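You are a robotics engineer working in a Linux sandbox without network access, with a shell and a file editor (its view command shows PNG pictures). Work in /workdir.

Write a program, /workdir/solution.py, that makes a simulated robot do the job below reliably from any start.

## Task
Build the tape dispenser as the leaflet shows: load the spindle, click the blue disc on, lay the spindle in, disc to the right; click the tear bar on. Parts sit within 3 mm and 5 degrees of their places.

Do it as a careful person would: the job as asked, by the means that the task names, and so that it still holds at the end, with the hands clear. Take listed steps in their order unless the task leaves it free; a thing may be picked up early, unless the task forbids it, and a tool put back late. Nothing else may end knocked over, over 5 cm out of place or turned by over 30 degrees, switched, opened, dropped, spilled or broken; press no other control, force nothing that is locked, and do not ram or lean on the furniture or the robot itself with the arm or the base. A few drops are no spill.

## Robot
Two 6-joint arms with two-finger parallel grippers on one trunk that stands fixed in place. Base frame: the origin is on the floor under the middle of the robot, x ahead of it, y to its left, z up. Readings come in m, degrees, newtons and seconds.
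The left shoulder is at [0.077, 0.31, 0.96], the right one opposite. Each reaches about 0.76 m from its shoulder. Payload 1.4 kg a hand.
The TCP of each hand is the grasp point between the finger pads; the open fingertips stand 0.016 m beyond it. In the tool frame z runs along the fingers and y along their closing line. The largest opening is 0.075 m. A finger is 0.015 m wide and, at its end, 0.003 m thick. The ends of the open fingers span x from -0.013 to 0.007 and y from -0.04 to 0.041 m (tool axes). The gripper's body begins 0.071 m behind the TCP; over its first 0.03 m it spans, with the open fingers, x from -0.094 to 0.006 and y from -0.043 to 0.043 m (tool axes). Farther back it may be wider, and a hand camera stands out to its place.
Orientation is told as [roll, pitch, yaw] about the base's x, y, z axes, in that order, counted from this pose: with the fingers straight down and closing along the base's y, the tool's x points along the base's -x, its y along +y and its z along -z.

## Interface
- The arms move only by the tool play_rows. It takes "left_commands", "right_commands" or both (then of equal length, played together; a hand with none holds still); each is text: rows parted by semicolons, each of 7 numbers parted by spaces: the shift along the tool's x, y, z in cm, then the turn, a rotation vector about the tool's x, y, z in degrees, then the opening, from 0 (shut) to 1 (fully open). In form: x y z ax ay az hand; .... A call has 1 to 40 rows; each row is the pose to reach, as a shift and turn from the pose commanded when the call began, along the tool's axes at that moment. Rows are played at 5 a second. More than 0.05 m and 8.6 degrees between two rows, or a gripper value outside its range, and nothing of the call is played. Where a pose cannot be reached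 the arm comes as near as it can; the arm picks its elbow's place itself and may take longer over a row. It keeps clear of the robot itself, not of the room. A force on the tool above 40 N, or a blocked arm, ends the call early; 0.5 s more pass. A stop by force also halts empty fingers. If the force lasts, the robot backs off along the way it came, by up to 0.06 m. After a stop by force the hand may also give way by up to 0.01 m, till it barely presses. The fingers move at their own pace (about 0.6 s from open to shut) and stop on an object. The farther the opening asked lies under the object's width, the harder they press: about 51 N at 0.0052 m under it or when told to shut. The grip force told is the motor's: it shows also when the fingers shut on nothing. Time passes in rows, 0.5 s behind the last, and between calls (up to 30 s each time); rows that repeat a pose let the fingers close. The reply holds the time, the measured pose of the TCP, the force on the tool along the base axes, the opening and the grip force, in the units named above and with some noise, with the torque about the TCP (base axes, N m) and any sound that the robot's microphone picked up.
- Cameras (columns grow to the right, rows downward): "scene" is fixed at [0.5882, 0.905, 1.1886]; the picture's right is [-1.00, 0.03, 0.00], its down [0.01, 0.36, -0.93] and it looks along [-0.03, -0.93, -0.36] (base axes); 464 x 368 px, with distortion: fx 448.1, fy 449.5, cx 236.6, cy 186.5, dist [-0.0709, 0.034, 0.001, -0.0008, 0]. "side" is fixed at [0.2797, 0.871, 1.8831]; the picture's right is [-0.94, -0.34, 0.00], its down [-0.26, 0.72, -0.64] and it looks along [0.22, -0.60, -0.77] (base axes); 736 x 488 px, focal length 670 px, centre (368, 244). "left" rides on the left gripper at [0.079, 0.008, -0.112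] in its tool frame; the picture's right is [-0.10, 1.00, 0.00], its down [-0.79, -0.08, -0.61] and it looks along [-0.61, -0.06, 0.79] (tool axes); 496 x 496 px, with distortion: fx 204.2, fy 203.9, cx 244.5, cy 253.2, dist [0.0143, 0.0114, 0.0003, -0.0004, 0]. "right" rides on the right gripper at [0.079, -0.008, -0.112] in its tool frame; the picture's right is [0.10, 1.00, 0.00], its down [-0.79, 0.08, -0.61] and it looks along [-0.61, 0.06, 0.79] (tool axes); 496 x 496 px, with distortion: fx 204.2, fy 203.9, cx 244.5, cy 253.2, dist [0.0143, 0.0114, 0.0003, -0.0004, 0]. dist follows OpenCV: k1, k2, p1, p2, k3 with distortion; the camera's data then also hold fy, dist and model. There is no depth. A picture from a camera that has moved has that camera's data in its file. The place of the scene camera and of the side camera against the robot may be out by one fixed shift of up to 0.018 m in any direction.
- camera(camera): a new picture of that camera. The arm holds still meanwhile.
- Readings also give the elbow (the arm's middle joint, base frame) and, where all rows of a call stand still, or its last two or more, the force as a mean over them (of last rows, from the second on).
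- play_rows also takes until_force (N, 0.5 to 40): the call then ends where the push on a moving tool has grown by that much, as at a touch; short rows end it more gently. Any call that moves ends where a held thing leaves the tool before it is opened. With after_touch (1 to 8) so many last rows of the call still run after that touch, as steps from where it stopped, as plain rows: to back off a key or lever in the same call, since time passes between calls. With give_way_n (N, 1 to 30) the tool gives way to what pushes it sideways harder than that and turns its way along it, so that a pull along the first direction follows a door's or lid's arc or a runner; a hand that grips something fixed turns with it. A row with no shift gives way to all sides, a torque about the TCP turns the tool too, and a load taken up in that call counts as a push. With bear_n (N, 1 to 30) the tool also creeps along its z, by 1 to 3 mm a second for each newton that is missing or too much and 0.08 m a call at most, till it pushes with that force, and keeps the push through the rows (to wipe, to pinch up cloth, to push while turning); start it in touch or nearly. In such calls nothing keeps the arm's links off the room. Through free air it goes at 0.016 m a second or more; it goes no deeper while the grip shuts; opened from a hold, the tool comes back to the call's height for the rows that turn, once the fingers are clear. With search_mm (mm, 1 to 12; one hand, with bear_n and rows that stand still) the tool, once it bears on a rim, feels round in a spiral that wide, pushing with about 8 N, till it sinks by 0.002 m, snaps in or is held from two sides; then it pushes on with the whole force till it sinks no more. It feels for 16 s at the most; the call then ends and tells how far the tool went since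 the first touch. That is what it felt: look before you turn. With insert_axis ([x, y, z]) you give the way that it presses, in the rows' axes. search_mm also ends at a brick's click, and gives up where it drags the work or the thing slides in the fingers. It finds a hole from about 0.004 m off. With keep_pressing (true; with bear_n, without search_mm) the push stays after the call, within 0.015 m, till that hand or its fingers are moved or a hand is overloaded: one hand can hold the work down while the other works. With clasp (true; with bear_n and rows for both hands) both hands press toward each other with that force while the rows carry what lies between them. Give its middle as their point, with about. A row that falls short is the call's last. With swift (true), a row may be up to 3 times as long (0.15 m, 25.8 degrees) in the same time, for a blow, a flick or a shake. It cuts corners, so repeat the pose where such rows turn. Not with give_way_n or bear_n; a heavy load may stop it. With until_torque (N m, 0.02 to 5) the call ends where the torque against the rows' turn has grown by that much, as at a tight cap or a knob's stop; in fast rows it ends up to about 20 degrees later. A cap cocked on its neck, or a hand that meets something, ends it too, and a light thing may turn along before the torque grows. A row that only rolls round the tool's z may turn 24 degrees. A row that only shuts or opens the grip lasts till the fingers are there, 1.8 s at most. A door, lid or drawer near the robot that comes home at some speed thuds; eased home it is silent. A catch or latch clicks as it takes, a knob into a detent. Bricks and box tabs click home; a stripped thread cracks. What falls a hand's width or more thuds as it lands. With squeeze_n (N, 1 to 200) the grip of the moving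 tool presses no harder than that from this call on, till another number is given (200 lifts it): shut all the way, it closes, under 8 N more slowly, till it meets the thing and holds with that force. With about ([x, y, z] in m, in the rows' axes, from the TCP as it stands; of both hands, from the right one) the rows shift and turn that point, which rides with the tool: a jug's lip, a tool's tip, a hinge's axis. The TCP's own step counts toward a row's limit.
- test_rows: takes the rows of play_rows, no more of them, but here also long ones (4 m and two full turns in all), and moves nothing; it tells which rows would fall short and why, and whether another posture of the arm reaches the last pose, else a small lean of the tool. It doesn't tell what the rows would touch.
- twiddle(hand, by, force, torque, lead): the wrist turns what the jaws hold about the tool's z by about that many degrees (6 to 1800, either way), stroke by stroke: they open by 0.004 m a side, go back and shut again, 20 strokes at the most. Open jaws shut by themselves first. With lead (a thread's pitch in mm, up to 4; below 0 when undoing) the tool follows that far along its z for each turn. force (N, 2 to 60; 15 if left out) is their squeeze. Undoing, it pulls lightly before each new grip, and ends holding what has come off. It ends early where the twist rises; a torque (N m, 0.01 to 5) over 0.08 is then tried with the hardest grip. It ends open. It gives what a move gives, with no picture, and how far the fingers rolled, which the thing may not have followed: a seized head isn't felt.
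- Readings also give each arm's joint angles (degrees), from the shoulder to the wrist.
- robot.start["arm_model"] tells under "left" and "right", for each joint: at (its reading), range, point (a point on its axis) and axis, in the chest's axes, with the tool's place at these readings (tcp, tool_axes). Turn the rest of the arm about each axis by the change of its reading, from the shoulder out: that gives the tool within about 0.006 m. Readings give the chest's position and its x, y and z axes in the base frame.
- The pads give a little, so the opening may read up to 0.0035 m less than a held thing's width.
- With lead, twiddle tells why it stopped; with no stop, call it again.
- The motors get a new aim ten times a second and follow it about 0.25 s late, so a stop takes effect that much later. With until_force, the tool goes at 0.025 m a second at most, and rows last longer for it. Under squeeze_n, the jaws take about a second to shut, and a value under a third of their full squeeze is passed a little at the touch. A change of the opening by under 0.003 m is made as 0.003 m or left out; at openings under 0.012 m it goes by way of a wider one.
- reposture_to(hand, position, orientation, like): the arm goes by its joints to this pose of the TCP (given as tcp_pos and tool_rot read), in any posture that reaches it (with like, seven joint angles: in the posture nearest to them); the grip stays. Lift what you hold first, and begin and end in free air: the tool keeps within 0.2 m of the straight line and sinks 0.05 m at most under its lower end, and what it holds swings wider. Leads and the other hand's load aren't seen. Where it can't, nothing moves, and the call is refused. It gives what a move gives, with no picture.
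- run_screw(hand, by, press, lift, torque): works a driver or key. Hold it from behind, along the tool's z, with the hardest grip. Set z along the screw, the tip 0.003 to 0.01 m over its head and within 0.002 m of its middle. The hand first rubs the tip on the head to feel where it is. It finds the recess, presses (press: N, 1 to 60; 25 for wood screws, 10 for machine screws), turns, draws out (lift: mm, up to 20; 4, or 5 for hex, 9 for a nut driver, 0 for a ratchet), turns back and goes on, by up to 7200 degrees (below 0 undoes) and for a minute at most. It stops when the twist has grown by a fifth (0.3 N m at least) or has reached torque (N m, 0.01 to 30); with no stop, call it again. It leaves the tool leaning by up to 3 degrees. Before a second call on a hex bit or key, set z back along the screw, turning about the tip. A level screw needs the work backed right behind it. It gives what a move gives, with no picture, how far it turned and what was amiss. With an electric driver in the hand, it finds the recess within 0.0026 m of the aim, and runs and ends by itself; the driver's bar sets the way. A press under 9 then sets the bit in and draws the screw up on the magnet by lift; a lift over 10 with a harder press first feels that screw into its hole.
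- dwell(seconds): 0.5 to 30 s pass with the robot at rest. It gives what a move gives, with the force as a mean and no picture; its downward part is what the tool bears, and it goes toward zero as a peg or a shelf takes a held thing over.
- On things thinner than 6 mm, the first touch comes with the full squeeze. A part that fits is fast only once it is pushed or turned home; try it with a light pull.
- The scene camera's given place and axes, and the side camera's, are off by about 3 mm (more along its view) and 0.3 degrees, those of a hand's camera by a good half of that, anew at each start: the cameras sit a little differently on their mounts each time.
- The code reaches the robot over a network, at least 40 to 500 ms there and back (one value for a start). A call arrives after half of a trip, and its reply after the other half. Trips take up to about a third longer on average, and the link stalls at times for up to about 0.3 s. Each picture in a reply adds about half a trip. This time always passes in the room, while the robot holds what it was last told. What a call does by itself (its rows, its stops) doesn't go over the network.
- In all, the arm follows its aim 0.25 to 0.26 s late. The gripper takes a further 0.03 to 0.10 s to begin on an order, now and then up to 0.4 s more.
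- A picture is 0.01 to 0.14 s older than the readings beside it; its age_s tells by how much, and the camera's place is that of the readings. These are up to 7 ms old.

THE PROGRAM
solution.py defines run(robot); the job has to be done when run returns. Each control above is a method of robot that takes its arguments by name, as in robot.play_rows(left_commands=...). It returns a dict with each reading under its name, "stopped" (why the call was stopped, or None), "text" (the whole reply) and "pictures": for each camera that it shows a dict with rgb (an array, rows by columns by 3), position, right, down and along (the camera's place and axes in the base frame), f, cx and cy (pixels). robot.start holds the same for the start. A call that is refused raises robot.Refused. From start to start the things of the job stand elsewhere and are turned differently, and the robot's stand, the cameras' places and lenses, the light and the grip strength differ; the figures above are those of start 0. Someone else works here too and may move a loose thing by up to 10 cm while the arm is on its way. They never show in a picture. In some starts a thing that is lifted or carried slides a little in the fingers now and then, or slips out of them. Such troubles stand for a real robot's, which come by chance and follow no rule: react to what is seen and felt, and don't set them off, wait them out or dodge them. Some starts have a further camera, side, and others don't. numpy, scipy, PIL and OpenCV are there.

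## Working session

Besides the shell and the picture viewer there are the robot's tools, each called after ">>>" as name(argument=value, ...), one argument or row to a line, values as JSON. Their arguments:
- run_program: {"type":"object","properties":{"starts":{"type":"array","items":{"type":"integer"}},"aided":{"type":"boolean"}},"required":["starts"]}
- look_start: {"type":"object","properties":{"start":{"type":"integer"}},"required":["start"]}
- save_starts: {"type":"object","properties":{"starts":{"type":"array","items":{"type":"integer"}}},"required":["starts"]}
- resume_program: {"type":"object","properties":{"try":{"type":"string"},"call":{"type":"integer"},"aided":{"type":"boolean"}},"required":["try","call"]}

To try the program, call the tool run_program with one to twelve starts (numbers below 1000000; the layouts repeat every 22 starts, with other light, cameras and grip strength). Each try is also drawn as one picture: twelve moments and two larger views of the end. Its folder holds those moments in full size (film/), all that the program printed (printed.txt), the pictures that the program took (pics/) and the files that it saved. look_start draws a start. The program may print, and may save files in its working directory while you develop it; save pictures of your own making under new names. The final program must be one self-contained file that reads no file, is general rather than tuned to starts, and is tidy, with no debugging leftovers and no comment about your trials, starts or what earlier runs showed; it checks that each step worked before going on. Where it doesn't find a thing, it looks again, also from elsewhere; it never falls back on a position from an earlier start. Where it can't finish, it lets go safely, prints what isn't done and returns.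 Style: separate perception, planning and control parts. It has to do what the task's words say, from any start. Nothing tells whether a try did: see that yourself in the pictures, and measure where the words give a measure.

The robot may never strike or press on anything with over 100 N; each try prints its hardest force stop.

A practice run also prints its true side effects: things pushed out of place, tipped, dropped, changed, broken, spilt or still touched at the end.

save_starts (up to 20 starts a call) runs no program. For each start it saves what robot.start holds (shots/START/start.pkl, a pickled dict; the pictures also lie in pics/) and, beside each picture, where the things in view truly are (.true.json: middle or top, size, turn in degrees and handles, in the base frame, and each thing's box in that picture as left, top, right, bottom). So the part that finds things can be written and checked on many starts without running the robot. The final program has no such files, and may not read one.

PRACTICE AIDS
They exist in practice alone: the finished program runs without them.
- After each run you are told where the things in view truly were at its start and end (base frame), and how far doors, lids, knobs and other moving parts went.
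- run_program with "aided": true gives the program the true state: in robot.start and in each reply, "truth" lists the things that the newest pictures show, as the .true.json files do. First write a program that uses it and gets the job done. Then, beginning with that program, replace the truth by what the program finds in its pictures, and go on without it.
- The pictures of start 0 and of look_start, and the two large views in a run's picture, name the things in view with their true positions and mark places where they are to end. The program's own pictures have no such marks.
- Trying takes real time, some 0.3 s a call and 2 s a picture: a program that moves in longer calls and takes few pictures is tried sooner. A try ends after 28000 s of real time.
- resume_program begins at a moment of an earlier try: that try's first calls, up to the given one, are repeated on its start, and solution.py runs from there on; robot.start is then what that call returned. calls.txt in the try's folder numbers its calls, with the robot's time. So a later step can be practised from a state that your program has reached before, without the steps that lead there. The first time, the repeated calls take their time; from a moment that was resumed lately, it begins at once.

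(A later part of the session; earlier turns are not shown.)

```bash
cd /workdir; wc -l src/*.py; cat src/a_geometry.py src/b_models.py
```

```text
   156 src/a_geometry.py
   270 src/b_models.py
   233 src/c_filter.py
   261 src/d_vision.py
   252 src/e_finder.py
   349 src/f_planning.py
   240 src/g_arm.py
   226 src/h_hands.py
   169 src/i_job.py
  2156 total
"""Builds the tape dispenser with two arms and their hand cameras.

Geometry    poses, solid shapes, the parts, the hand and the arm
Perception  one filter over all parts and the arms' errors, fed by edges in the pictures
Planning    grips, resting places and collision-free paths
Control     arm moves, picking, fitting, and the job's steps with their checks
"""
from collections import Counter, namedtuple
from contextlib import contextmanager, suppress
from functools import lru_cache
from itertools import product

import cv2
import numpy as np
from scipy.spatial import ConvexHull, KDTree
from scipy.spatial.transform import Rotation

# ======================================================================================
# Geometry
# ======================================================================================

MM = 1e-3
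DEG = np.pi / 180
X, Y, Z = np.eye(3)
ZERO = np.zeros(3)
SIDES = ("left", "right")
SIGN = {"left": 1, "right": -1}
DOWN = np.diag([-1.0, 1.0, -1.0])


def unit(v):
    return v / np.linalg.norm(v, axis=-1, keepdims=True)


def rotation(vector):
    return Rotation.from_rotvec(np.reshape(vector, (-1, 3))).as_matrix().reshape(np.shape(vector) + (3,))


def pose(R=np.eye(3), p=(0, 0, 0)):
    """A 4 x 4 pose, or a stack of them."""
    R, p = np.asarray(R, float), np.asarray(p, float)
    T = np.zeros(np.broadcast_shapes(R.shape[:-2], p.shape[:-1]) + (4, 4))
    T[..., :3, :3], T[..., :3, 3], T[..., 3, 3] = R, p, 1
    return T


def shift(x=0.0, y=0.0, z=0.0):
    return pose(p=np.stack(np.broadcast_arrays(x, y, z), -1))


def turn(axis, degrees):
    return pose(rotation(np.multiply.outer(np.asarray(degrees) * DEG, axis)))


def inverse(T):
    R = np.swapaxes(T[..., :3, :3], -1, -2)
    return pose(R, -(R @ T[..., :3, 3:])[..., 0])


def apply(T, points):
    if np.ndim(points) == 1:
        return T[..., :3, :3] @ points + T[..., :3, 3]
    return points @ np.swapaxes(T[..., :3, :3], -1, -2) + T[..., None, :3, 3]


def twist_of(T):
    """The shift and the rotation vector of a pose."""
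    return np.concatenate([T[..., :3, 3], Rotation.from_matrix(T[..., :3, :3]).as_rotvec()], -1)


def pose_of(twist):
    return pose(rotation(twist[..., 3:]), twist[..., :3])


def adjoint(T):
    """Carries a small twist from the frame T into the frame that T is given in."""
    R = T[:3, :3]
    return np.block([[R, np.cross(T[:3, 3], R.T).T], [np.zeros((3, 3)), R]])


def angle_between(a, b):
    return np.arccos(np.clip(np.sum(unit(a) * unit(b), -1), -1, 1)) / DEG


def differ(a, b, metres, degrees):
    gap = twist_of(inverse(a) @ b)
    return np.linalg.norm(gap[:3]) > metres or np.linalg.norm(gap[3:]) > degrees * DEG


def frame(first, second, axes):
    """The rotation whose two named axes point along the first direction and as near the second as can be."""
    a, b = axes
    R = np.zeros(np.broadcast_shapes(np.shape(first), np.shape(second)) + (3,))
    R[..., a] = unit(first)
    R[..., b] = unit(second - np.sum(second * R[..., a], -1, keepdims=True) * R[..., a])
    R[..., 3 - a - b] = np.cross(R[..., (4 - a - b) % 3], R[..., (5 - a - b) % 3])
    return R


def tool_pose(position, roll_pitch_yaw):
    return pose(Rotation.from_euler("xyz", roll_pitch_yaw, degrees=True).as_matrix() @ DOWN, position)


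class Kinematics:
    """One arm: base turn, shoulder, elbow, wrist pitch, wrist yaw and roll."""

    UPPER, FORE, FORE_OFFSET, WRIST, SHOULDER = 0.264, 0.245, 0.06, 0.074, 0.02
    TOOL = np.array([0.044, 0, 0.1663])
    LINKS = np.array([[0, 0, 0], [SHOULDER, 0, 0], [0, 0, UPPER], [-FORE_OFFSET, 0, FORE], [0, 0, WRIST], [0, 0, 0]])
    AXES = np.array([Z, Y, Y, Y, -X, Z])
    LIMITS = np.array([[-140, 140], [-88, 118], [2, 175], [-88, 88], [-88, 88], [-118, 118]]) * DEG

    def __init__(self, start, side):
        points = start["arm_model"][side]["point"]
        self.root = np.array([*points[0][:2], points[1][2]]) + start["chest position"]

    def chain(self, q):
        """The tool's pose, and each joint's point and axis, for one set of angles or a stack."""
        q = np.asarray(q)
        R = np.broadcast_to(np.eye(3), q.shape[:-1] + (3, 3))
        p, points, axes = self.root, [], []
        for j, (link, axis) in enumerate(zip(self.LINKS, self.AXES)):
            p = p + R @ link
            points.append(p)
            axes.append(R @ axis)
            R = R @ rotation(np.multiply.outer(q[..., j], axis))
        return pose(R, p + R @ self.TOOL), np.stack(points, -2), np.stack(axes, -2)

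    def forward(self, q):
        return self.chain(q)[0]

    def jacobian(self, q, point):
        """How a point that rides with the tool shifts, and how the tool turns, with each joint."""
        _, points, axes = self.chain(q)
        return np.r_[np.cross(axes, point - points).T, axes.T]

    def solve(self, T):
        """The angles for a pose or a stack. Out of reach, the elbow comes out beyond straight."""
        wrist = T[..., :3, 3] - T[..., :3, :3] @ self.TOOL - self.root
        base = np.arctan2(wrist[..., 1], wrist[..., 0])
        R = rotation(np.multiply.outer(-base, Z)) @ T[..., :3, :3]
        yaw = np.arcsin(np.clip(R[..., 1, 2], -1, 1))
        pitch = np.arctan2(R[..., 0, 2], R[..., 2, 2]) % (2 * np.pi)
        roll = np.arctan2(R[..., 1, 0], R[..., 1, 1])
        out = np.hypot(wrist[..., 0], wrist[..., 1]) - self.SHOULDER - self.WRIST * np.sin(pitch)
        up = wrist[..., 2] - self.WRIST * np.cos(pitch)
        fore, crook = np.hypot(self.FORE, self.FORE_OFFSET), np.arctan2(self.FORE_OFFSET, self.FORE)
        bend = np.arccos(np.clip((out**2 + up**2 - self.UPPER**2 - fore**2) / (2 * self.UPPER * fore), -1, 1))
        shoulder = np.arctan2(out, up) - np.arctan2(fore * np.sin(bend), self.UPPER + fore * np.cos(bend))
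        return np.stack([base, shoulder, bend + crook, pitch - shoulder - bend - crook, yaw, roll], -1)

    def margin(self, q):
        """Degrees left to the nearest joint limit or to a stretched elbow."""
        limits = self.LIMITS.copy()
        limits[2, 0] = 30 * DEG
        return np.minimum(q - limits[:, 0], limits[:, 1] - q).min(-1) / DEG


CLOTH, WOOD, GREEN, BLUE, RED, YELLOW, CREAM, BLACK, GREY, STEEL, HAND = range(11)
FAR = 9.0


class Polytope:
    def __init__(self, corners):
        self.corners = np.array(corners, float) * MM
        planes = np.unique(np.round(ConvexHull(self.corners).equations, 7), axis=0)
        self.normals, self.offsets = planes[:, :3], -planes[:, 3:]

    def span(self, eye, rays):
        """Where each ray enters and leaves."""
        slope = self.normals @ rays.T + 1e-12
        reach = (self.offsets - self.normals @ eye[:, None]) / slope
        return np.where(slope < 0, reach, -FAR).max(0), np.where(slope > 0, reach, FAR).min(0)

    def distance(self, points):
        return (self.normals @ points.T - self.offsets).max(0)


class Cylinder:
    def __init__(self, diameter, low, high, at):
        self.at, self.radius, self.low, self.high = np.array(at) * MM, diameter / 2 * MM, low * MM, high * MM
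        self.corners = np.array([[*(self.at - self.radius), self.low], [*(self.at + self.radius), self.high]])

    def span(self, eye, rays):
        offset = eye[:2] - self.at
        a, b = rays[:, 0] ** 2 + rays[:, 1] ** 2 + 1e-12, rays[:, :2] @ offset
        square = b * b - a * (offset @ offset - self.radius**2)
        half = np.sqrt(np.maximum(square, 0))
        caps = (np.array([[self.low], [self.high]]) - eye[2]) / (rays[:, 2] + 1e-12)
        enter = np.where(square > 0, np.maximum((-b - half) / a, caps.min(0)), FAR)
        return enter, np.minimum((-b + half) / a, caps.max(0))

    def distance(self, points):
        outward = np.hypot(*(points[:, :2] - self.at).T) - self.radius
        return np.maximum(outward, np.maximum(self.low - points[:, 2], points[:, 2] - self.high))


class Shape:
    """Coloured solids with holes, built from sizes in mm. A piece without colour is a hole in the last solid."""

    def __init__(self):
        self.solids, self.lines, self.circles, self.walls = [], [], [], []
        self.low, self.high = np.full(3, FAR), np.full(3, -FAR)

    def add(self, piece, colour):
        if colour is None:
            self.solids[-1][2].append(piece)
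        else:
            self.solids.append((piece, colour, []))
            self.low, self.high = np.minimum(self.low, piece.corners.min(0)), np.maximum(self.high, piece.corners.max(0))
        return self

    def prism(self, outline, low, high, colour=None, axis=2, edges=True):
        bottom, top = (np.insert(np.array(outline, float), axis, level, 1) for level in (low, high))
        if edges:
            ends = np.r_[np.roll(bottom, 1, 0), np.roll(top, 1, 0), top]
            self.lines += list(np.stack([np.r_[bottom, top, bottom], ends], 1) * MM)
        return self.add(Polytope(np.r_[bottom, top]), colour)

    def box(self, x, y, length, width, low, high, colour=None, edges=True):
        outline = [(x + i * length / 2, y + j * width / 2) for i, j in ((-1, -1), (1, -1), (1, 1), (-1, 1))]
        return self.prism(outline, low, high, colour, edges=edges)

    def cylinder(self, diameter, low, high, colour=None, at=(0, 0), rims=(True, True)):
        piece = Cylinder(diameter, low, high, at)
        self.circles += [(*piece.at, z, piece.radius) for z, rim in zip((piece.low, piece.high), rims) if rim]
        if colour is not None and rims[0]:
            self.walls.append(piece)
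        return self.add(piece, colour)

    @property
    def middle(self):
        return (self.low + self.high) / 2

    @property
    def radius(self):
        return np.linalg.norm(self.high - self.low) / 2

    def cast(self, eye, rays):
        """The range and the colour at which each ray first meets the shape."""
        ranges, colours = np.full(len(rays), FAR), np.full(len(rays), CLOTH)
        for piece, colour, holes in self.solids:
            enter, leave = piece.span(eye, rays)
            for hole in holes:
                first, last = hole.span(eye, rays)
                enter = np.where((first <= enter + 1e-6) & (last > enter), last, enter)
            hit = (enter < leave - 1e-6) & (enter > 0) & (enter < ranges)
            ranges[hit], colours[hit] = enter[hit], colour
        return ranges, colours

    def distance(self, points):
        """A lower bound of each point's distance from the shape; negative inside."""
        nearest = np.full(len(points), FAR)
        for piece, _, holes in self.solids:
            gap = piece.distance(points)
            for hole in holes:
                gap = np.maximum(gap, -hole.distance(points))
            nearest = np.minimum(nearest, gap)
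        return nearest

    def edges(self, spacing, eye=None):
        """Points along the edges with their directions; given an eye, also along the outlines of round walls."""
        lines = list(self.lines)
        for wall in self.walls if eye is not None else ():
            toward = eye[:2] - wall.at
            spread = np.arccos(min(1, wall.radius / np.linalg.norm(toward)))
            for angle in np.arctan2(toward[1], toward[0]) + np.array([-spread, spread]):
                foot = wall.at + wall.radius * np.array([np.cos(angle), np.sin(angle)])
                lines.append(np.array([(*foot, wall.low), (*foot, wall.high)]))
        points, directions = [np.zeros((0, 3))], [np.zeros((0, 3))]
        for start, end in lines:
            count = round(np.linalg.norm(end - start) / spacing)
            points.append(start + np.outer((np.arange(count) + 0.5) / max(count, 1), end - start))
            directions.append(np.tile(end - start, (count, 1)))
        for *centre, radius in self.circles:
            angle = np.linspace(0, 2 * np.pi, round(2 * np.pi * radius / spacing), endpoint=False)
            points.append(centre + radius * np.c_[np.cos(angle), np.sin(angle), 0 * angle])
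            directions.append(np.c_[-np.sin(angle), np.cos(angle), 0 * angle])
        return np.concatenate(points), unit(np.concatenate(directions))


class Kind:
    """A sort of thing: its shape, the turns that leave it the same, and the ways in which it can lie."""

    def __init__(self, shape, colours, symmetry, tilts=((X, 0),)):
        self.shape, self.colours, self.symmetry = shape, np.atleast_1d(colours), symmetry
        self.round = len(symmetry) > 2
        self.outline = shape.edges(6 * MM)[0]
        self.rests = [turn(axis, degrees) for axis, degrees in tilts]
        for rest in self.rests:
            rest[2, 3] = -apply(rest, self.outline)[:, 2].min()
            rest[:2, 3] = -(rest[:3, :3] @ shape.middle)[:2]


# The base's x runs from its post to its back, so the dispenser's right is -y.
SLOT_X, SLOT_Y, SLOT_FLOOR, BASE_TOP = 35, 48.5, 12, 30
POST_X, POST_TOP, RIDGE_TOP = -88, 88, 97
BOARD_TOP, HOLDER_X, HOLDER_Y, HOLDER_TOP = 8, 70, 28, 24
SOCKET, SOCKET_TOP, KEY_DEPTH = (-60, -60), 43.7, 9
PLATE_TOP, NOTCH_FLOOR = 93, 70
KEY_FOOT, FLANGE_TOP, DRUM_TOP, BOSS_TOP, SPINDLE_TOP, PIN = 26, 40, 100, 114, 139, 12
BAR_TOP, BLADE_TOP, TOOTH = 15, 19.5, 4


def base_shape():
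    shape = Shape().box(0, 0, 210, 132, 2, BASE_TOP, GREEN)
    for side in (-1, 1):
        shape.box(SLOT_X, side * SLOT_Y, 57.4, 8.8, SLOT_FLOOR, BASE_TOP)
    shape.box(POST_X, 0, 22, 70, BASE_TOP, POST_TOP, GREEN).box(POST_X, 0, 5.6, 57.4, POST_TOP, RIDGE_TOP, GREEN)
    return shape.box(POST_X - 11.1, 0, 0.2, 60, 45, 75.5, STEEL)


def plate_board_shape():
    shape = Shape().box(0, 0, 240, 150, 1.5, BOARD_TOP, WOOD).box(HOLDER_X, 0, 70, 100, BOARD_TOP, HOLDER_TOP, WOOD)
    for side in (-1, 1):
        shape.box(-20 + side * 24.2, 0, 5, 92, BOARD_TOP, 16, WOOD)
    return shape


def roll_board_shape():
    shape = Shape().box(0, 0, 250, 240, 1.5, BOARD_TOP, WOOD).box(*SOCKET, 49.4, 49.4, BOARD_TOP, SOCKET_TOP, WOOD)
    shape.box(*SOCKET, 25.3, 25.3, SOCKET_TOP - KEY_DEPTH, SOCKET_TOP)
    shape.cylinder(13.5, BOARD_TOP, SOCKET_TOP - KEY_DEPTH, at=SOCKET)
    for x, y in ((-60, 60), (65, 60), (65, -60)):
        for side in (-1, 1):
            shape.box(x + side * 24.2, y, 5, 100, BOARD_TOP, 16, WOOD)
    return shape


def plate_shape():
    def mirrored(half):
        return half + [(-x, z) for x, z in half[::-1]]

    shape = Shape().prism(mirrored([(27, 0), (28, 1), (28, 38), (20.3, PLATE_TOP)]), -4, 4, GREY, axis=1)
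    shape.prism(mirrored([(10.5, PLATE_TOP), (6.5, PLATE_TOP - 7)]), -4, 4, axis=1)
    return shape.prism(mirrored([(6.5, PLATE_TOP - 7), (6.5, NOTCH_FLOOR + 3), (3.2, NOTCH_FLOOR)]), -4, 4, axis=1)


def spindle_shape():
    shape = Shape().cylinder(PIN, 0, KEY_FOOT, STEEL).cylinder(28, KEY_FOOT, 35.5, CREAM, rims=(False, False))
    shape.cylinder(90, 35.5, 38.4, CREAM).cylinder(73.8, 38.4, 39.6, CREAM, rims=(False, False))
    shape.cylinder(73.8, 39.6, 96, CREAM, rims=(True, False)).cylinder(69.9, 96, DRUM_TOP - 0.2, CREAM, rims=(False, True))
    return shape.cylinder(17.4, DRUM_TOP - 0.2, 112.6, CREAM).cylinder(PIN - 0.3, 112.6, SPINDLE_TOP, STEEL)


def roll_shape(colour):
    shape = Shape().cylinder(97, -12, 12, colour).cylinder(80.5, -12, 12)
    return shape.cylinder(80.5, -12, 12, WOOD, rims=(False, False)).cylinder(76, -12, 12)


def disc_shape():
    shape = Shape().cylinder(90, 0, 4, BLUE).cylinder(19, 0, 4, rims=(False, False))
    return shape.cylinder(42, 4, 14, BLUE).cylinder(19, 0, 14)


def bar_shape():
    shape = Shape().box(0, 0, 18, 70, 0, BAR_TOP, BLACK).box(0, 0, 6.6, 58.4, 0, RIDGE_TOP - POST_TOP)
    return shape.box(0, 0, 1.2, 64, BAR_TOP, BLADE_TOP, STEEL, edges=False)


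ONCE, TWICE, ROUND = turn(Z, [0]), turn(Z, [0, 180]), turn(Z, np.arange(0, 360, 15))
RING = np.r_[ROUND, turn(X, 180) @ ROUND]
PLATE = Kind(plate_shape(), GREY, TWICE, ((X, 0), (X, 90)))
KINDS = {
    "base": Kind(base_shape(), GREEN, ONCE),
    "spindle": Kind(spindle_shape(), CREAM, ROUND, ((X, 0), (X, 99))),
    "red roll": Kind(roll_shape(RED), RED, RING, ((X, 0), (X, 25), (X, 90))),
    "yellow roll": Kind(roll_shape(YELLOW), YELLOW, RING, ((X, 0), (X, 25), (X, 90))),
    "disc": Kind(disc_shape(), BLUE, ROUND, ((X, 0), (X, 180))),
    "roll board": Kind(roll_board_shape(), WOOD, ONCE),
    "plate board": Kind(plate_board_shape(), WOOD, ONCE),
    "first plate": PLATE,
    "second plate": PLATE,
    "spacer": Kind(Shape().cylinder(92, -5, 5, BLACK).cylinder(76, -5, 5), BLACK, RING, ((X, 0), (X, 12), (X, 28))),
    "tear bar": Kind(bar_shape(), BLACK, TWICE, ((Y, 0), (Y, 90))),
}
BAR_AXIS = shift(z=BAR_TOP / 2 * MM)
FIXTURES, PLATES = ("base", "plate board", "roll board"), ("first plate", "second plate")

# A finger from its tip up, in mm along the tool's z: how thick it is, and the x of its far edge.
FULL_OPENING, FINGER_TIP, FINGER_FRONT = 0.075, 16, 8
FINGER_BACK = np.array([(16, 3), (-10, 6), (-17, 8), (-54, 24)])
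FINGER_EDGE = np.array([(16, -6), (2, -13), (-21, -29), (-48, -50), (-63, -62)])
# The two lines that bound an open finger in its own camera's picture (x, y beyond the gripping face, z).
FINGER_OUTLINE = (
    [(10.35, 19.74, -52), (10.1, 15.94, -42), (9.86, 12.01, -32), (9.66, 8.92, -24), (9.49, 6.12, -17),
     (9.31, 4.65, -10), (9.01, 2.85, 2), (8.86, 1.96, 8), (8.72, 0.46, 14)],
    [(-5.5, 0.09, 15), (-8.5, -0.33, 9), (-12, -0.93, 2), (-19.4, -0.85, -8), (-29, -0.49, -21), (-50, 0.21, -48)],
)


def finger_profile(table, z):
    return np.interp(-z, -table[:, 0], table[:, 1])


def hand_shape(opening, side):
    """What the hand hides from the cameras, a little enlarged."""
    shape, half = Shape(), opening / 2 / MM
    section = [(9, 6, 18), (-9, 6, 18), (9, 27, -52), (-58, 27, -52), (9, 27, -76), (-72, 27, -76)]
    for k in (-1, 1):
        shape.add(Polytope([(x, k * (half + y), z) for x, back, z in section for y in (-2, back)]), HAND)
    shape.box(-15, SIGN[side] * (half - 17), 48, 42, -78, -62, HAND, edges=False)
    return shape.box(-44, 0, 106, 90, -92, -73, HAND, edges=False).box(-44, 0, 64, 64, -200, -92, HAND, edges=False)


def finger_outline():
    """The open fingers' outline, each line drawn so that its normal points away from the finger."""
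    shape = Shape()
    for k in (-1, 1):
        for line in FINGER_OUTLINE:
            path = ((np.array(line) + 37.45 * Y) * (1, k, 1))[::-k] * MM
            shape.lines += list(np.stack([path[:-1], path[1:]], 1))
    return shape


@lru_cache
def hand_spheres(opening):
    """The hand as spheres (x, y, z, radius) for clearance checks."""
    half, spheres = opening / 2 / MM, []
    for z in (16, 12, 8, 4, 0, -5, -11, -18, -26, -35, -45, -55, -65):
        far, slack = finger_profile(FINGER_EDGE, z), max(0, -z / 20)
        for x in np.linspace(far, FINGER_FRONT, 2 + int((FINGER_FRONT - far) / (5 - z / 6))):
            spheres += [(x, k * (half + y), z, slack) for k in (-1, 1) for y in (0, finger_profile(FINGER_BACK, z))]
    spheres += [(x, y, -78, 13) for x in np.linspace(-84, -4, 6) for y in np.linspace(-36, 36, 5)]
    spheres += [(-44, 0, z, 38) for z in (-115, -140, -166)] + [(84, 0, -120, 26), (45, 0, -125, 24), (10, 0, -120, 24)]
    return np.array(spheres) * MM
```

```bash
cd /workdir; cat src/e_finder.py
```

```text
class Guesser:
    """Suggests poses on the table for one kind of thing from the colours in a picture."""

    def __init__(self, view, table, kind, fixture, others):
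        self.view, self.table, self.kind, self.fixture = view, table, kind, fixture
        own = view.colours[..., kind.colours].max(-1)
        ground = view.colours[..., [CLOTH] if fixture else [CLOTH, WOOD, GREEN]].max(-1)
        # 1 for the kind's colour, -1 for what it would lie on, a little under 0 for other known things
        self.evidence = np.where(view.render(others) | view.beyond, -0.01, own - ground).astype("f4")

    def spots(self, count):
        """Where the kind's colour gathers in a patch of about its size."""
        view, kind, radius = self.view, self.kind, self.kind.shape.radius
        spots, spokes = table_grid(radius / 6).reshape(-1, 3), turn(Z, np.arange(0, 360, 22.5))[:, :3, 0]

        def share(mask, *radii):
            ring = np.concatenate([spokes * radius * r for r in radii]) + apply(kind.rests[0], kind.shape.middle)
            pixels = view.project(apply(self.table, spots[:, None] + ring))
            return (view.lookup(cv2.GaussianBlur(mask.astype("f4"), (0, 0), 1.5), pixels) * view.shows(pixels)).mean(1)

        score = share(self.evidence > 0.3, 0.15, 0.35, 0.5, 0.65) * share(self.evidence < 0, 1.1, 1.3, 1.6) ** 4
        for _ in range(count):
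            if score.max() > 0.01:
                yield (best := spots[score.argmax()])
                score[np.linalg.norm(spots - best, axis=1) < 1.2 * radius] = 0

    def match(self, T):
        """Slides the silhouette of the kind at pose T over the evidence. Gives the best score and its pose."""
        view, table, shape = self.view, self.table, self.kind.shape
        outline = view.project(apply(table @ T, self.kind.outline))
        low, high = np.maximum(outline.min(0), -100), np.minimum(outline.max(0), view.size + 100)
        if (high - low).min() < 3:
            return 0, T
        step = np.sqrt(np.prod(high - low)) / 32
        gap = int(2 / step)
        border, slide = gap + 3, 24
        counts = ((high - low) / step).astype(int) + 2 * (border + slide) + 2
        grid = np.stack(np.meshgrid(*map(np.arange, counts)), -1) * step + low - (border + slide) * step
        inner = grid[slide:-slide, slide:-slide]
        covered = view.cast([(shape, table @ T)], view.rays(inner.reshape(-1, 2)))[2] >= 0
        covered = covered.reshape(inner.shape[:2]).astype("f4")
        surround = np.subtract(*(cv2.dilate(covered, np.ones((2 * width + 1,) * 2)) for width in (border, gap)))
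        patch = cv2.remap(self.evidence, grid.astype("f4"), None, cv2.INTER_LINEAR)
        scores = cv2.matchTemplate(patch, covered, cv2.TM_CCORR) / (covered.sum() + 1)
        scores -= 0.8 * cv2.matchTemplate(np.maximum(patch + 0.3, 0), surround, cv2.TM_CCORR) / (surround.sum() + 1)
        offset = (np.array(np.unravel_index(scores.argmax(), scores.shape))[::-1] - slide) * step
        middle, eye = apply(T, shape.middle[None]), inverse(table)[:3, 3]
        ray = view.rays(view.project(apply(table, middle)) + offset)[0] @ table[:3, :3]
        return scores.max(), pose(p=eye + ray * (middle[0, 2] - eye[2]) / min(ray[2], -0.05) - middle[0]) @ T

    def poses(self, spot):
        """The resting poses near a spot whose silhouettes fit best."""
        kind, rated, best = self.kind, [], []
        for rest in kind.rests:
            span = 360 / len(kind.symmetry) if abs(rest[2, 2]) > 0.99 else 360
            turns = pose(p=spot + (not self.fixture) * BOARD_TOP * MM * Z) @ turn(Z, np.arange(0, span, 15)) @ rest
            rough = sorted(map(self.match, turns), key=lambda item: -item[0])
            rated += [self.match(T) for _, T in rough[:12 if self.fixture else 4]]
        rated.sort(key=lambda item: -item[0])
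        for score, T in rated:
            inside = all(low < x < high for x, (low, high) in zip(T[:2, 3], WORK_AREA))
            if inside and score > max(0.1, 0.6 * rated[0][0]) and not any(self.alike(T, other) for other in best):
                best.append(T)
        return best[:4]

    def alike(self, a, b):
        gap = twist_of(inverse(a) @ b @ self.kind.symmetry)
        near = np.linalg.norm(gap[:, :3], axis=1) < max(0.02, self.kind.shape.radius / 3)
        return (near & (np.linalg.norm(gap[:, 3:], axis=1) < 25 * DEG)).any()


class Look:
    """Brings the scene up to date with one picture: follows known things and finds missing or moved ones."""

    ENOUGH_POINTS, DOUBTFUL, ABSENT, MOVED_BY = 20, 0.33, 0.15, 0.14

    def __init__(self, scene, picture, side):
        scene.read_arm(side, camera_pose(picture) @ inverse(scene.mounts[side]))
        self.scene, self.view = scene, View(picture, side, scene)
        self.fit, self.seen, self.missed = Fit(scene, self.view), set(), set()
        self.fingers = scene.opening[side] > FULL_OPENING - MM

    def update(self, wanted, options=()):
        """Afterwards, seen and missed hold the things that were and weren't where the scene has them.

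        options: things that may have settled anew, each with the poses on its parent to choose from.
        """
        scene, fit = self.scene, self.fit
        needed = {link for name in (*wanted, *scene.riders(self.view.side)) for link in [name] + scene.ancestors(name)}
        if options:
            self.align([name for name in scene.known() if name not in scene.riders(options[0][0])])
        for option in options:
            self.choose(*option)
        start = fit.save()
        self.align(scene.known())
        doubtful = [name for name in scene.known() if (name in wanted or not scene.built_in(name)) and self.doubted(name)]
        if doubtful:
            fit.restore(start)
            self.align([name for name in scene.known() if name not in doubtful])
        for name in sorted(doubtful, key=lambda name: (len(scene.ancestors(name)), name not in FIXTURES)):
            if self.doubted(name) and not (self.follow(name) or self.trace(name) if name in needed else self.moved(name)):
                self.missed.add(name)
        for name in KINDS:
            if name in wanted and name not in scene.found and (name not in PLATES or "plate board" in scene.found):
                self.relocate(name)
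        if "tear bar" in set(wanted) & scene.found - self.missed and scene.nodes["tear bar"].parent == "table":
            self.find_blade()
        fit.drop(self.missed)
        fit.run([name for name in scene.known() if name not in self.missed], 2, self.fingers)
        fit.commit()
        self.map_cloth()
        counts = {name: len(edges.points) for name, edges in fit.matched.items()}
        self.seen = {name for name in scene.known() if name not in self.missed
                     and sum(counts.get(rider, 0) for rider in scene.riders(name)) >= self.ENOUGH_POINTS}
        return self

    def map_cloth(self):
        scene, view = self.scene, self.view
        points = apply(scene.relative("table", view.camera), scene.cells)
        pixels = view.project(points)
        in_sight = (points[..., 2] > 0.05) & view.shows(pixels, 4) & ~view.lookup(view.hidden, pixels)
        cloth = in_sight & (view.lookup(view.colours, pixels)[..., CLOTH] > 0.5)
        scene.cloth |= cloth
        scene.top |= np.logical_or.accumulate(cloth & (scene.cells[..., 0] < scene.pose(view.camera)[0, 3]), 1)

    def align(self, names):
        def vague(name):
            T = self.scene.relative(name, self.view.camera)
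            blur = np.sqrt(np.trace(self.scene.uncertainty(name, self.view.camera)[:3, :3])) / np.linalg.norm(T[:3, 3])
            return blur > 0.025 and self.view.shows(self.view.project(T[:3, 3]))

        self.fit.run(names, 0 if any(map(vague, names)) else 1, self.fingers)

    def doubted(self, name):
        support = self.fit.support(self.scene.riders(name))
        return len(support) >= self.ENOUGH_POINTS and support.mean() < self.DOUBTFUL

    def sure(self, name):
        """Grey and black things need more proof than coloured ones, since much else looks like them."""
        support = self.fit.support(self.scene.riders(name))
        needed = 0.5 if name in FIXTURES or KINDS[name].colours[0] in (BLACK, GREY, CREAM) else 0.38
        return len(support) >= self.ENOUGH_POINTS and support.sum() > needed * (len(support) + 5)

    def merit(self, name):
        return np.sum(self.fit.support(self.scene.riders(name), creases=True) - 0.3)

    def follow(self, name):
        """Tries whether the thing has only shifted a little."""
        scene, fit, before = self.scene, self.fit, self.fit.save()
        for stage, size in ((1, 5), (0, 15)):
            if scene.nodes[name].parent in SIDES:
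                scene.slide(name, size / 2, size)
            else:
                scene.unsettle(name, size, size)
            fit.run(scene.riders(name), stage)
            if self.sure(name):
                return True
            fit.restore(before)
        return False

    def trace(self, name):
        """Looks for a thing that isn't where it was: swung in the fingers, or put elsewhere."""
        scene, fit, before = self.scene, self.fit, self.fit.save()
        if scene.nodes[name].parent not in SIDES:
            return self.relocate(name)
        self.choose(name, turn(Y, np.arange(-60, 61, 15)) @ scene.nodes[name].local, spread(4, 5))
        if not (found := self.sure(name)):
            fit.restore(before)
        return found

    def moved(self, name):
        """Looks nearby for a thing that isn't needed now, but only if it is plainly gone."""
        scene, support = self.scene, self.fit.support(self.scene.riders(name))
        gone = len(support) >= self.ENOUGH_POINTS * (4 if name in FIXTURES else 1) and support.mean() < self.ABSENT
        return gone and scene.nodes[name].parent == "table" and self.relocate(name, scene.pose(name)[:2, 3])

    def choose(self, name, poses, deviation, favour=1.0):
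        """Tries the thing at each of these poses and keeps the one that fits best; the first may be favoured."""
        scene, fit, rated = self.scene, self.fit, []
        before = fit.save()
        for T in poses:
            fit.restore(before)
            fit.put(name, scene.nodes[name].parent, T, deviation)
            fit.run(scene.riders(name))
            rated.append((self.merit(name) * (1 if rated else favour), fit.save()))
        fit.restore(max(rated, key=lambda item: item[0])[1])

    def relocate(self, name, near=None):
        """Tries the thing wherever the colours suggest, or only near a spot, and keeps the best sure pose."""
        scene, fit, before, fixture = self.scene, self.fit, self.fit.save(), name in FIXTURES
        group = [name] + scene.riders(name)
        others = [body for other, body in fit.bodies().items() if other not in group and (fixture or other not in FIXTURES)]
        guesser = Guesser(self.view, scene.relative("table", self.view.camera), KINDS[name], fixture, others)
        fit.drop(group)
        fresh, best = fit.save(), (0, before)
        for spot in guesser.spots(2 if fixture else 4):
            for T in guesser.poses(spot) if near is None or np.linalg.norm(spot[:2] - near) < self.MOVED_BY else ():
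                fit.restore(fresh)
                fit.put(name, "table", T, slack(name, T, 20, 6))
                if name == "plate board":
                    self.fill_holder()
                fit.run(scene.riders(name), 0 if fixture else 1)
                if self.sure(name) and not self.taken(name) and (merit := self.merit(name)) > best[0]:
                    best = merit, fit.save()
        fit.restore(best[1])
        return best[1] is not before

    def taken(self, name):
        """Whether the thing would stand in the air, in the place of another, or in that of the leaflet."""
        scene, T = self.scene, self.scene.relative(name, "table")
        middle = apply(T, KINDS[name].shape.middle)
        rivals = [other for other in scene.known() if (other in FIXTURES) == (name in FIXTURES) and other not in scene.riders(name)]
        gaps = [np.linalg.norm(apply(scene.relative(other, "table"), KINDS[other].shape.middle) - middle) for other in rivals]
        afloat = abs(apply(T, KINDS[name].outline)[:, 2].min() - 0.012) > 0.035
        return afloat or min(gaps, default=1) < 0.008 or middle[0] > scene.back() + 0.04

    def fill_holder(self):
        for name, side in zip(PLATES, (1, -1)):
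            if name not in self.scene.found:
                self.fit.put(name, "plate board", shift(HOLDER_X * MM, side * HOLDER_Y * MM, BOARD_TOP * MM), spread(0.5, 1))

    def teeth(self):
        """How strongly the picture ripples where the blade's teeth should be, less what a close view must show."""
        view, bodies, along = self.view, self.fit.bodies(), np.linspace(-30, 30, 90)
        points = apply(bodies["tear bar"][1], np.outer(along * MM, Y) + (BLADE_TOP - 1) * MM * Z)
        pixels = view.project(points)
        reach = view.cast(list(bodies.values()), view.rays(pixels))[0]
        in_sight = np.mean((reach > np.linalg.norm(points, axis=1) - 3 * MM) & view.shows(pixels))
        span = pixels[-1] - pixels[0]
        lines = pixels + np.arange(-2, 3)[:, None, None] * unit(span[::-1] * (1, -1))
        light = np.log(cv2.remap(view.rgb, lines.astype("f4"), None, cv2.INTER_CUBIC).clip(0) + 6)
        wave = np.hanning(len(along)) * np.exp(2j * np.pi * along / TOOTH)
        ripple = np.abs(wave @ (light - light.mean(1, keepdims=True))).max() * 4 / len(along)
        return ripple - 0.04 * in_sight * (np.linalg.norm(span) > 55)

    def find_blade(self):
        """The bar's outline is nearly the same on each long side, so the blade has to tell how it lies."""
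        scene, fit, name = self.scene, self.fit, "tear bar"
        if len(fit.support([name])) < self.ENOUGH_POINTS or self.teeth() > 0.04:
            return
        start, now = fit.save(), scene.nodes[name].local @ BAR_AXIS
        best, least = (self.teeth() + 0.015, start), max(fit.support([name]).mean() - 0.2, self.DOUBTFUL)
        level = pose(frame(now[:3, 1], Z, (1, 2)), now[:3, 3])
        for T in level @ turn(Y, [0, 90, -90]) @ inverse(BAR_AXIS):
            fit.restore(start)
            fit.put(name, "table", T, spread(4, (6, 2.5, 6)))
            fit.run([name])
            if np.sum(fit.support([name]) - least) > 0 and (teeth := self.teeth()) > best[0]:
                best = teeth, fit.save()
        fit.restore(best[1])
```

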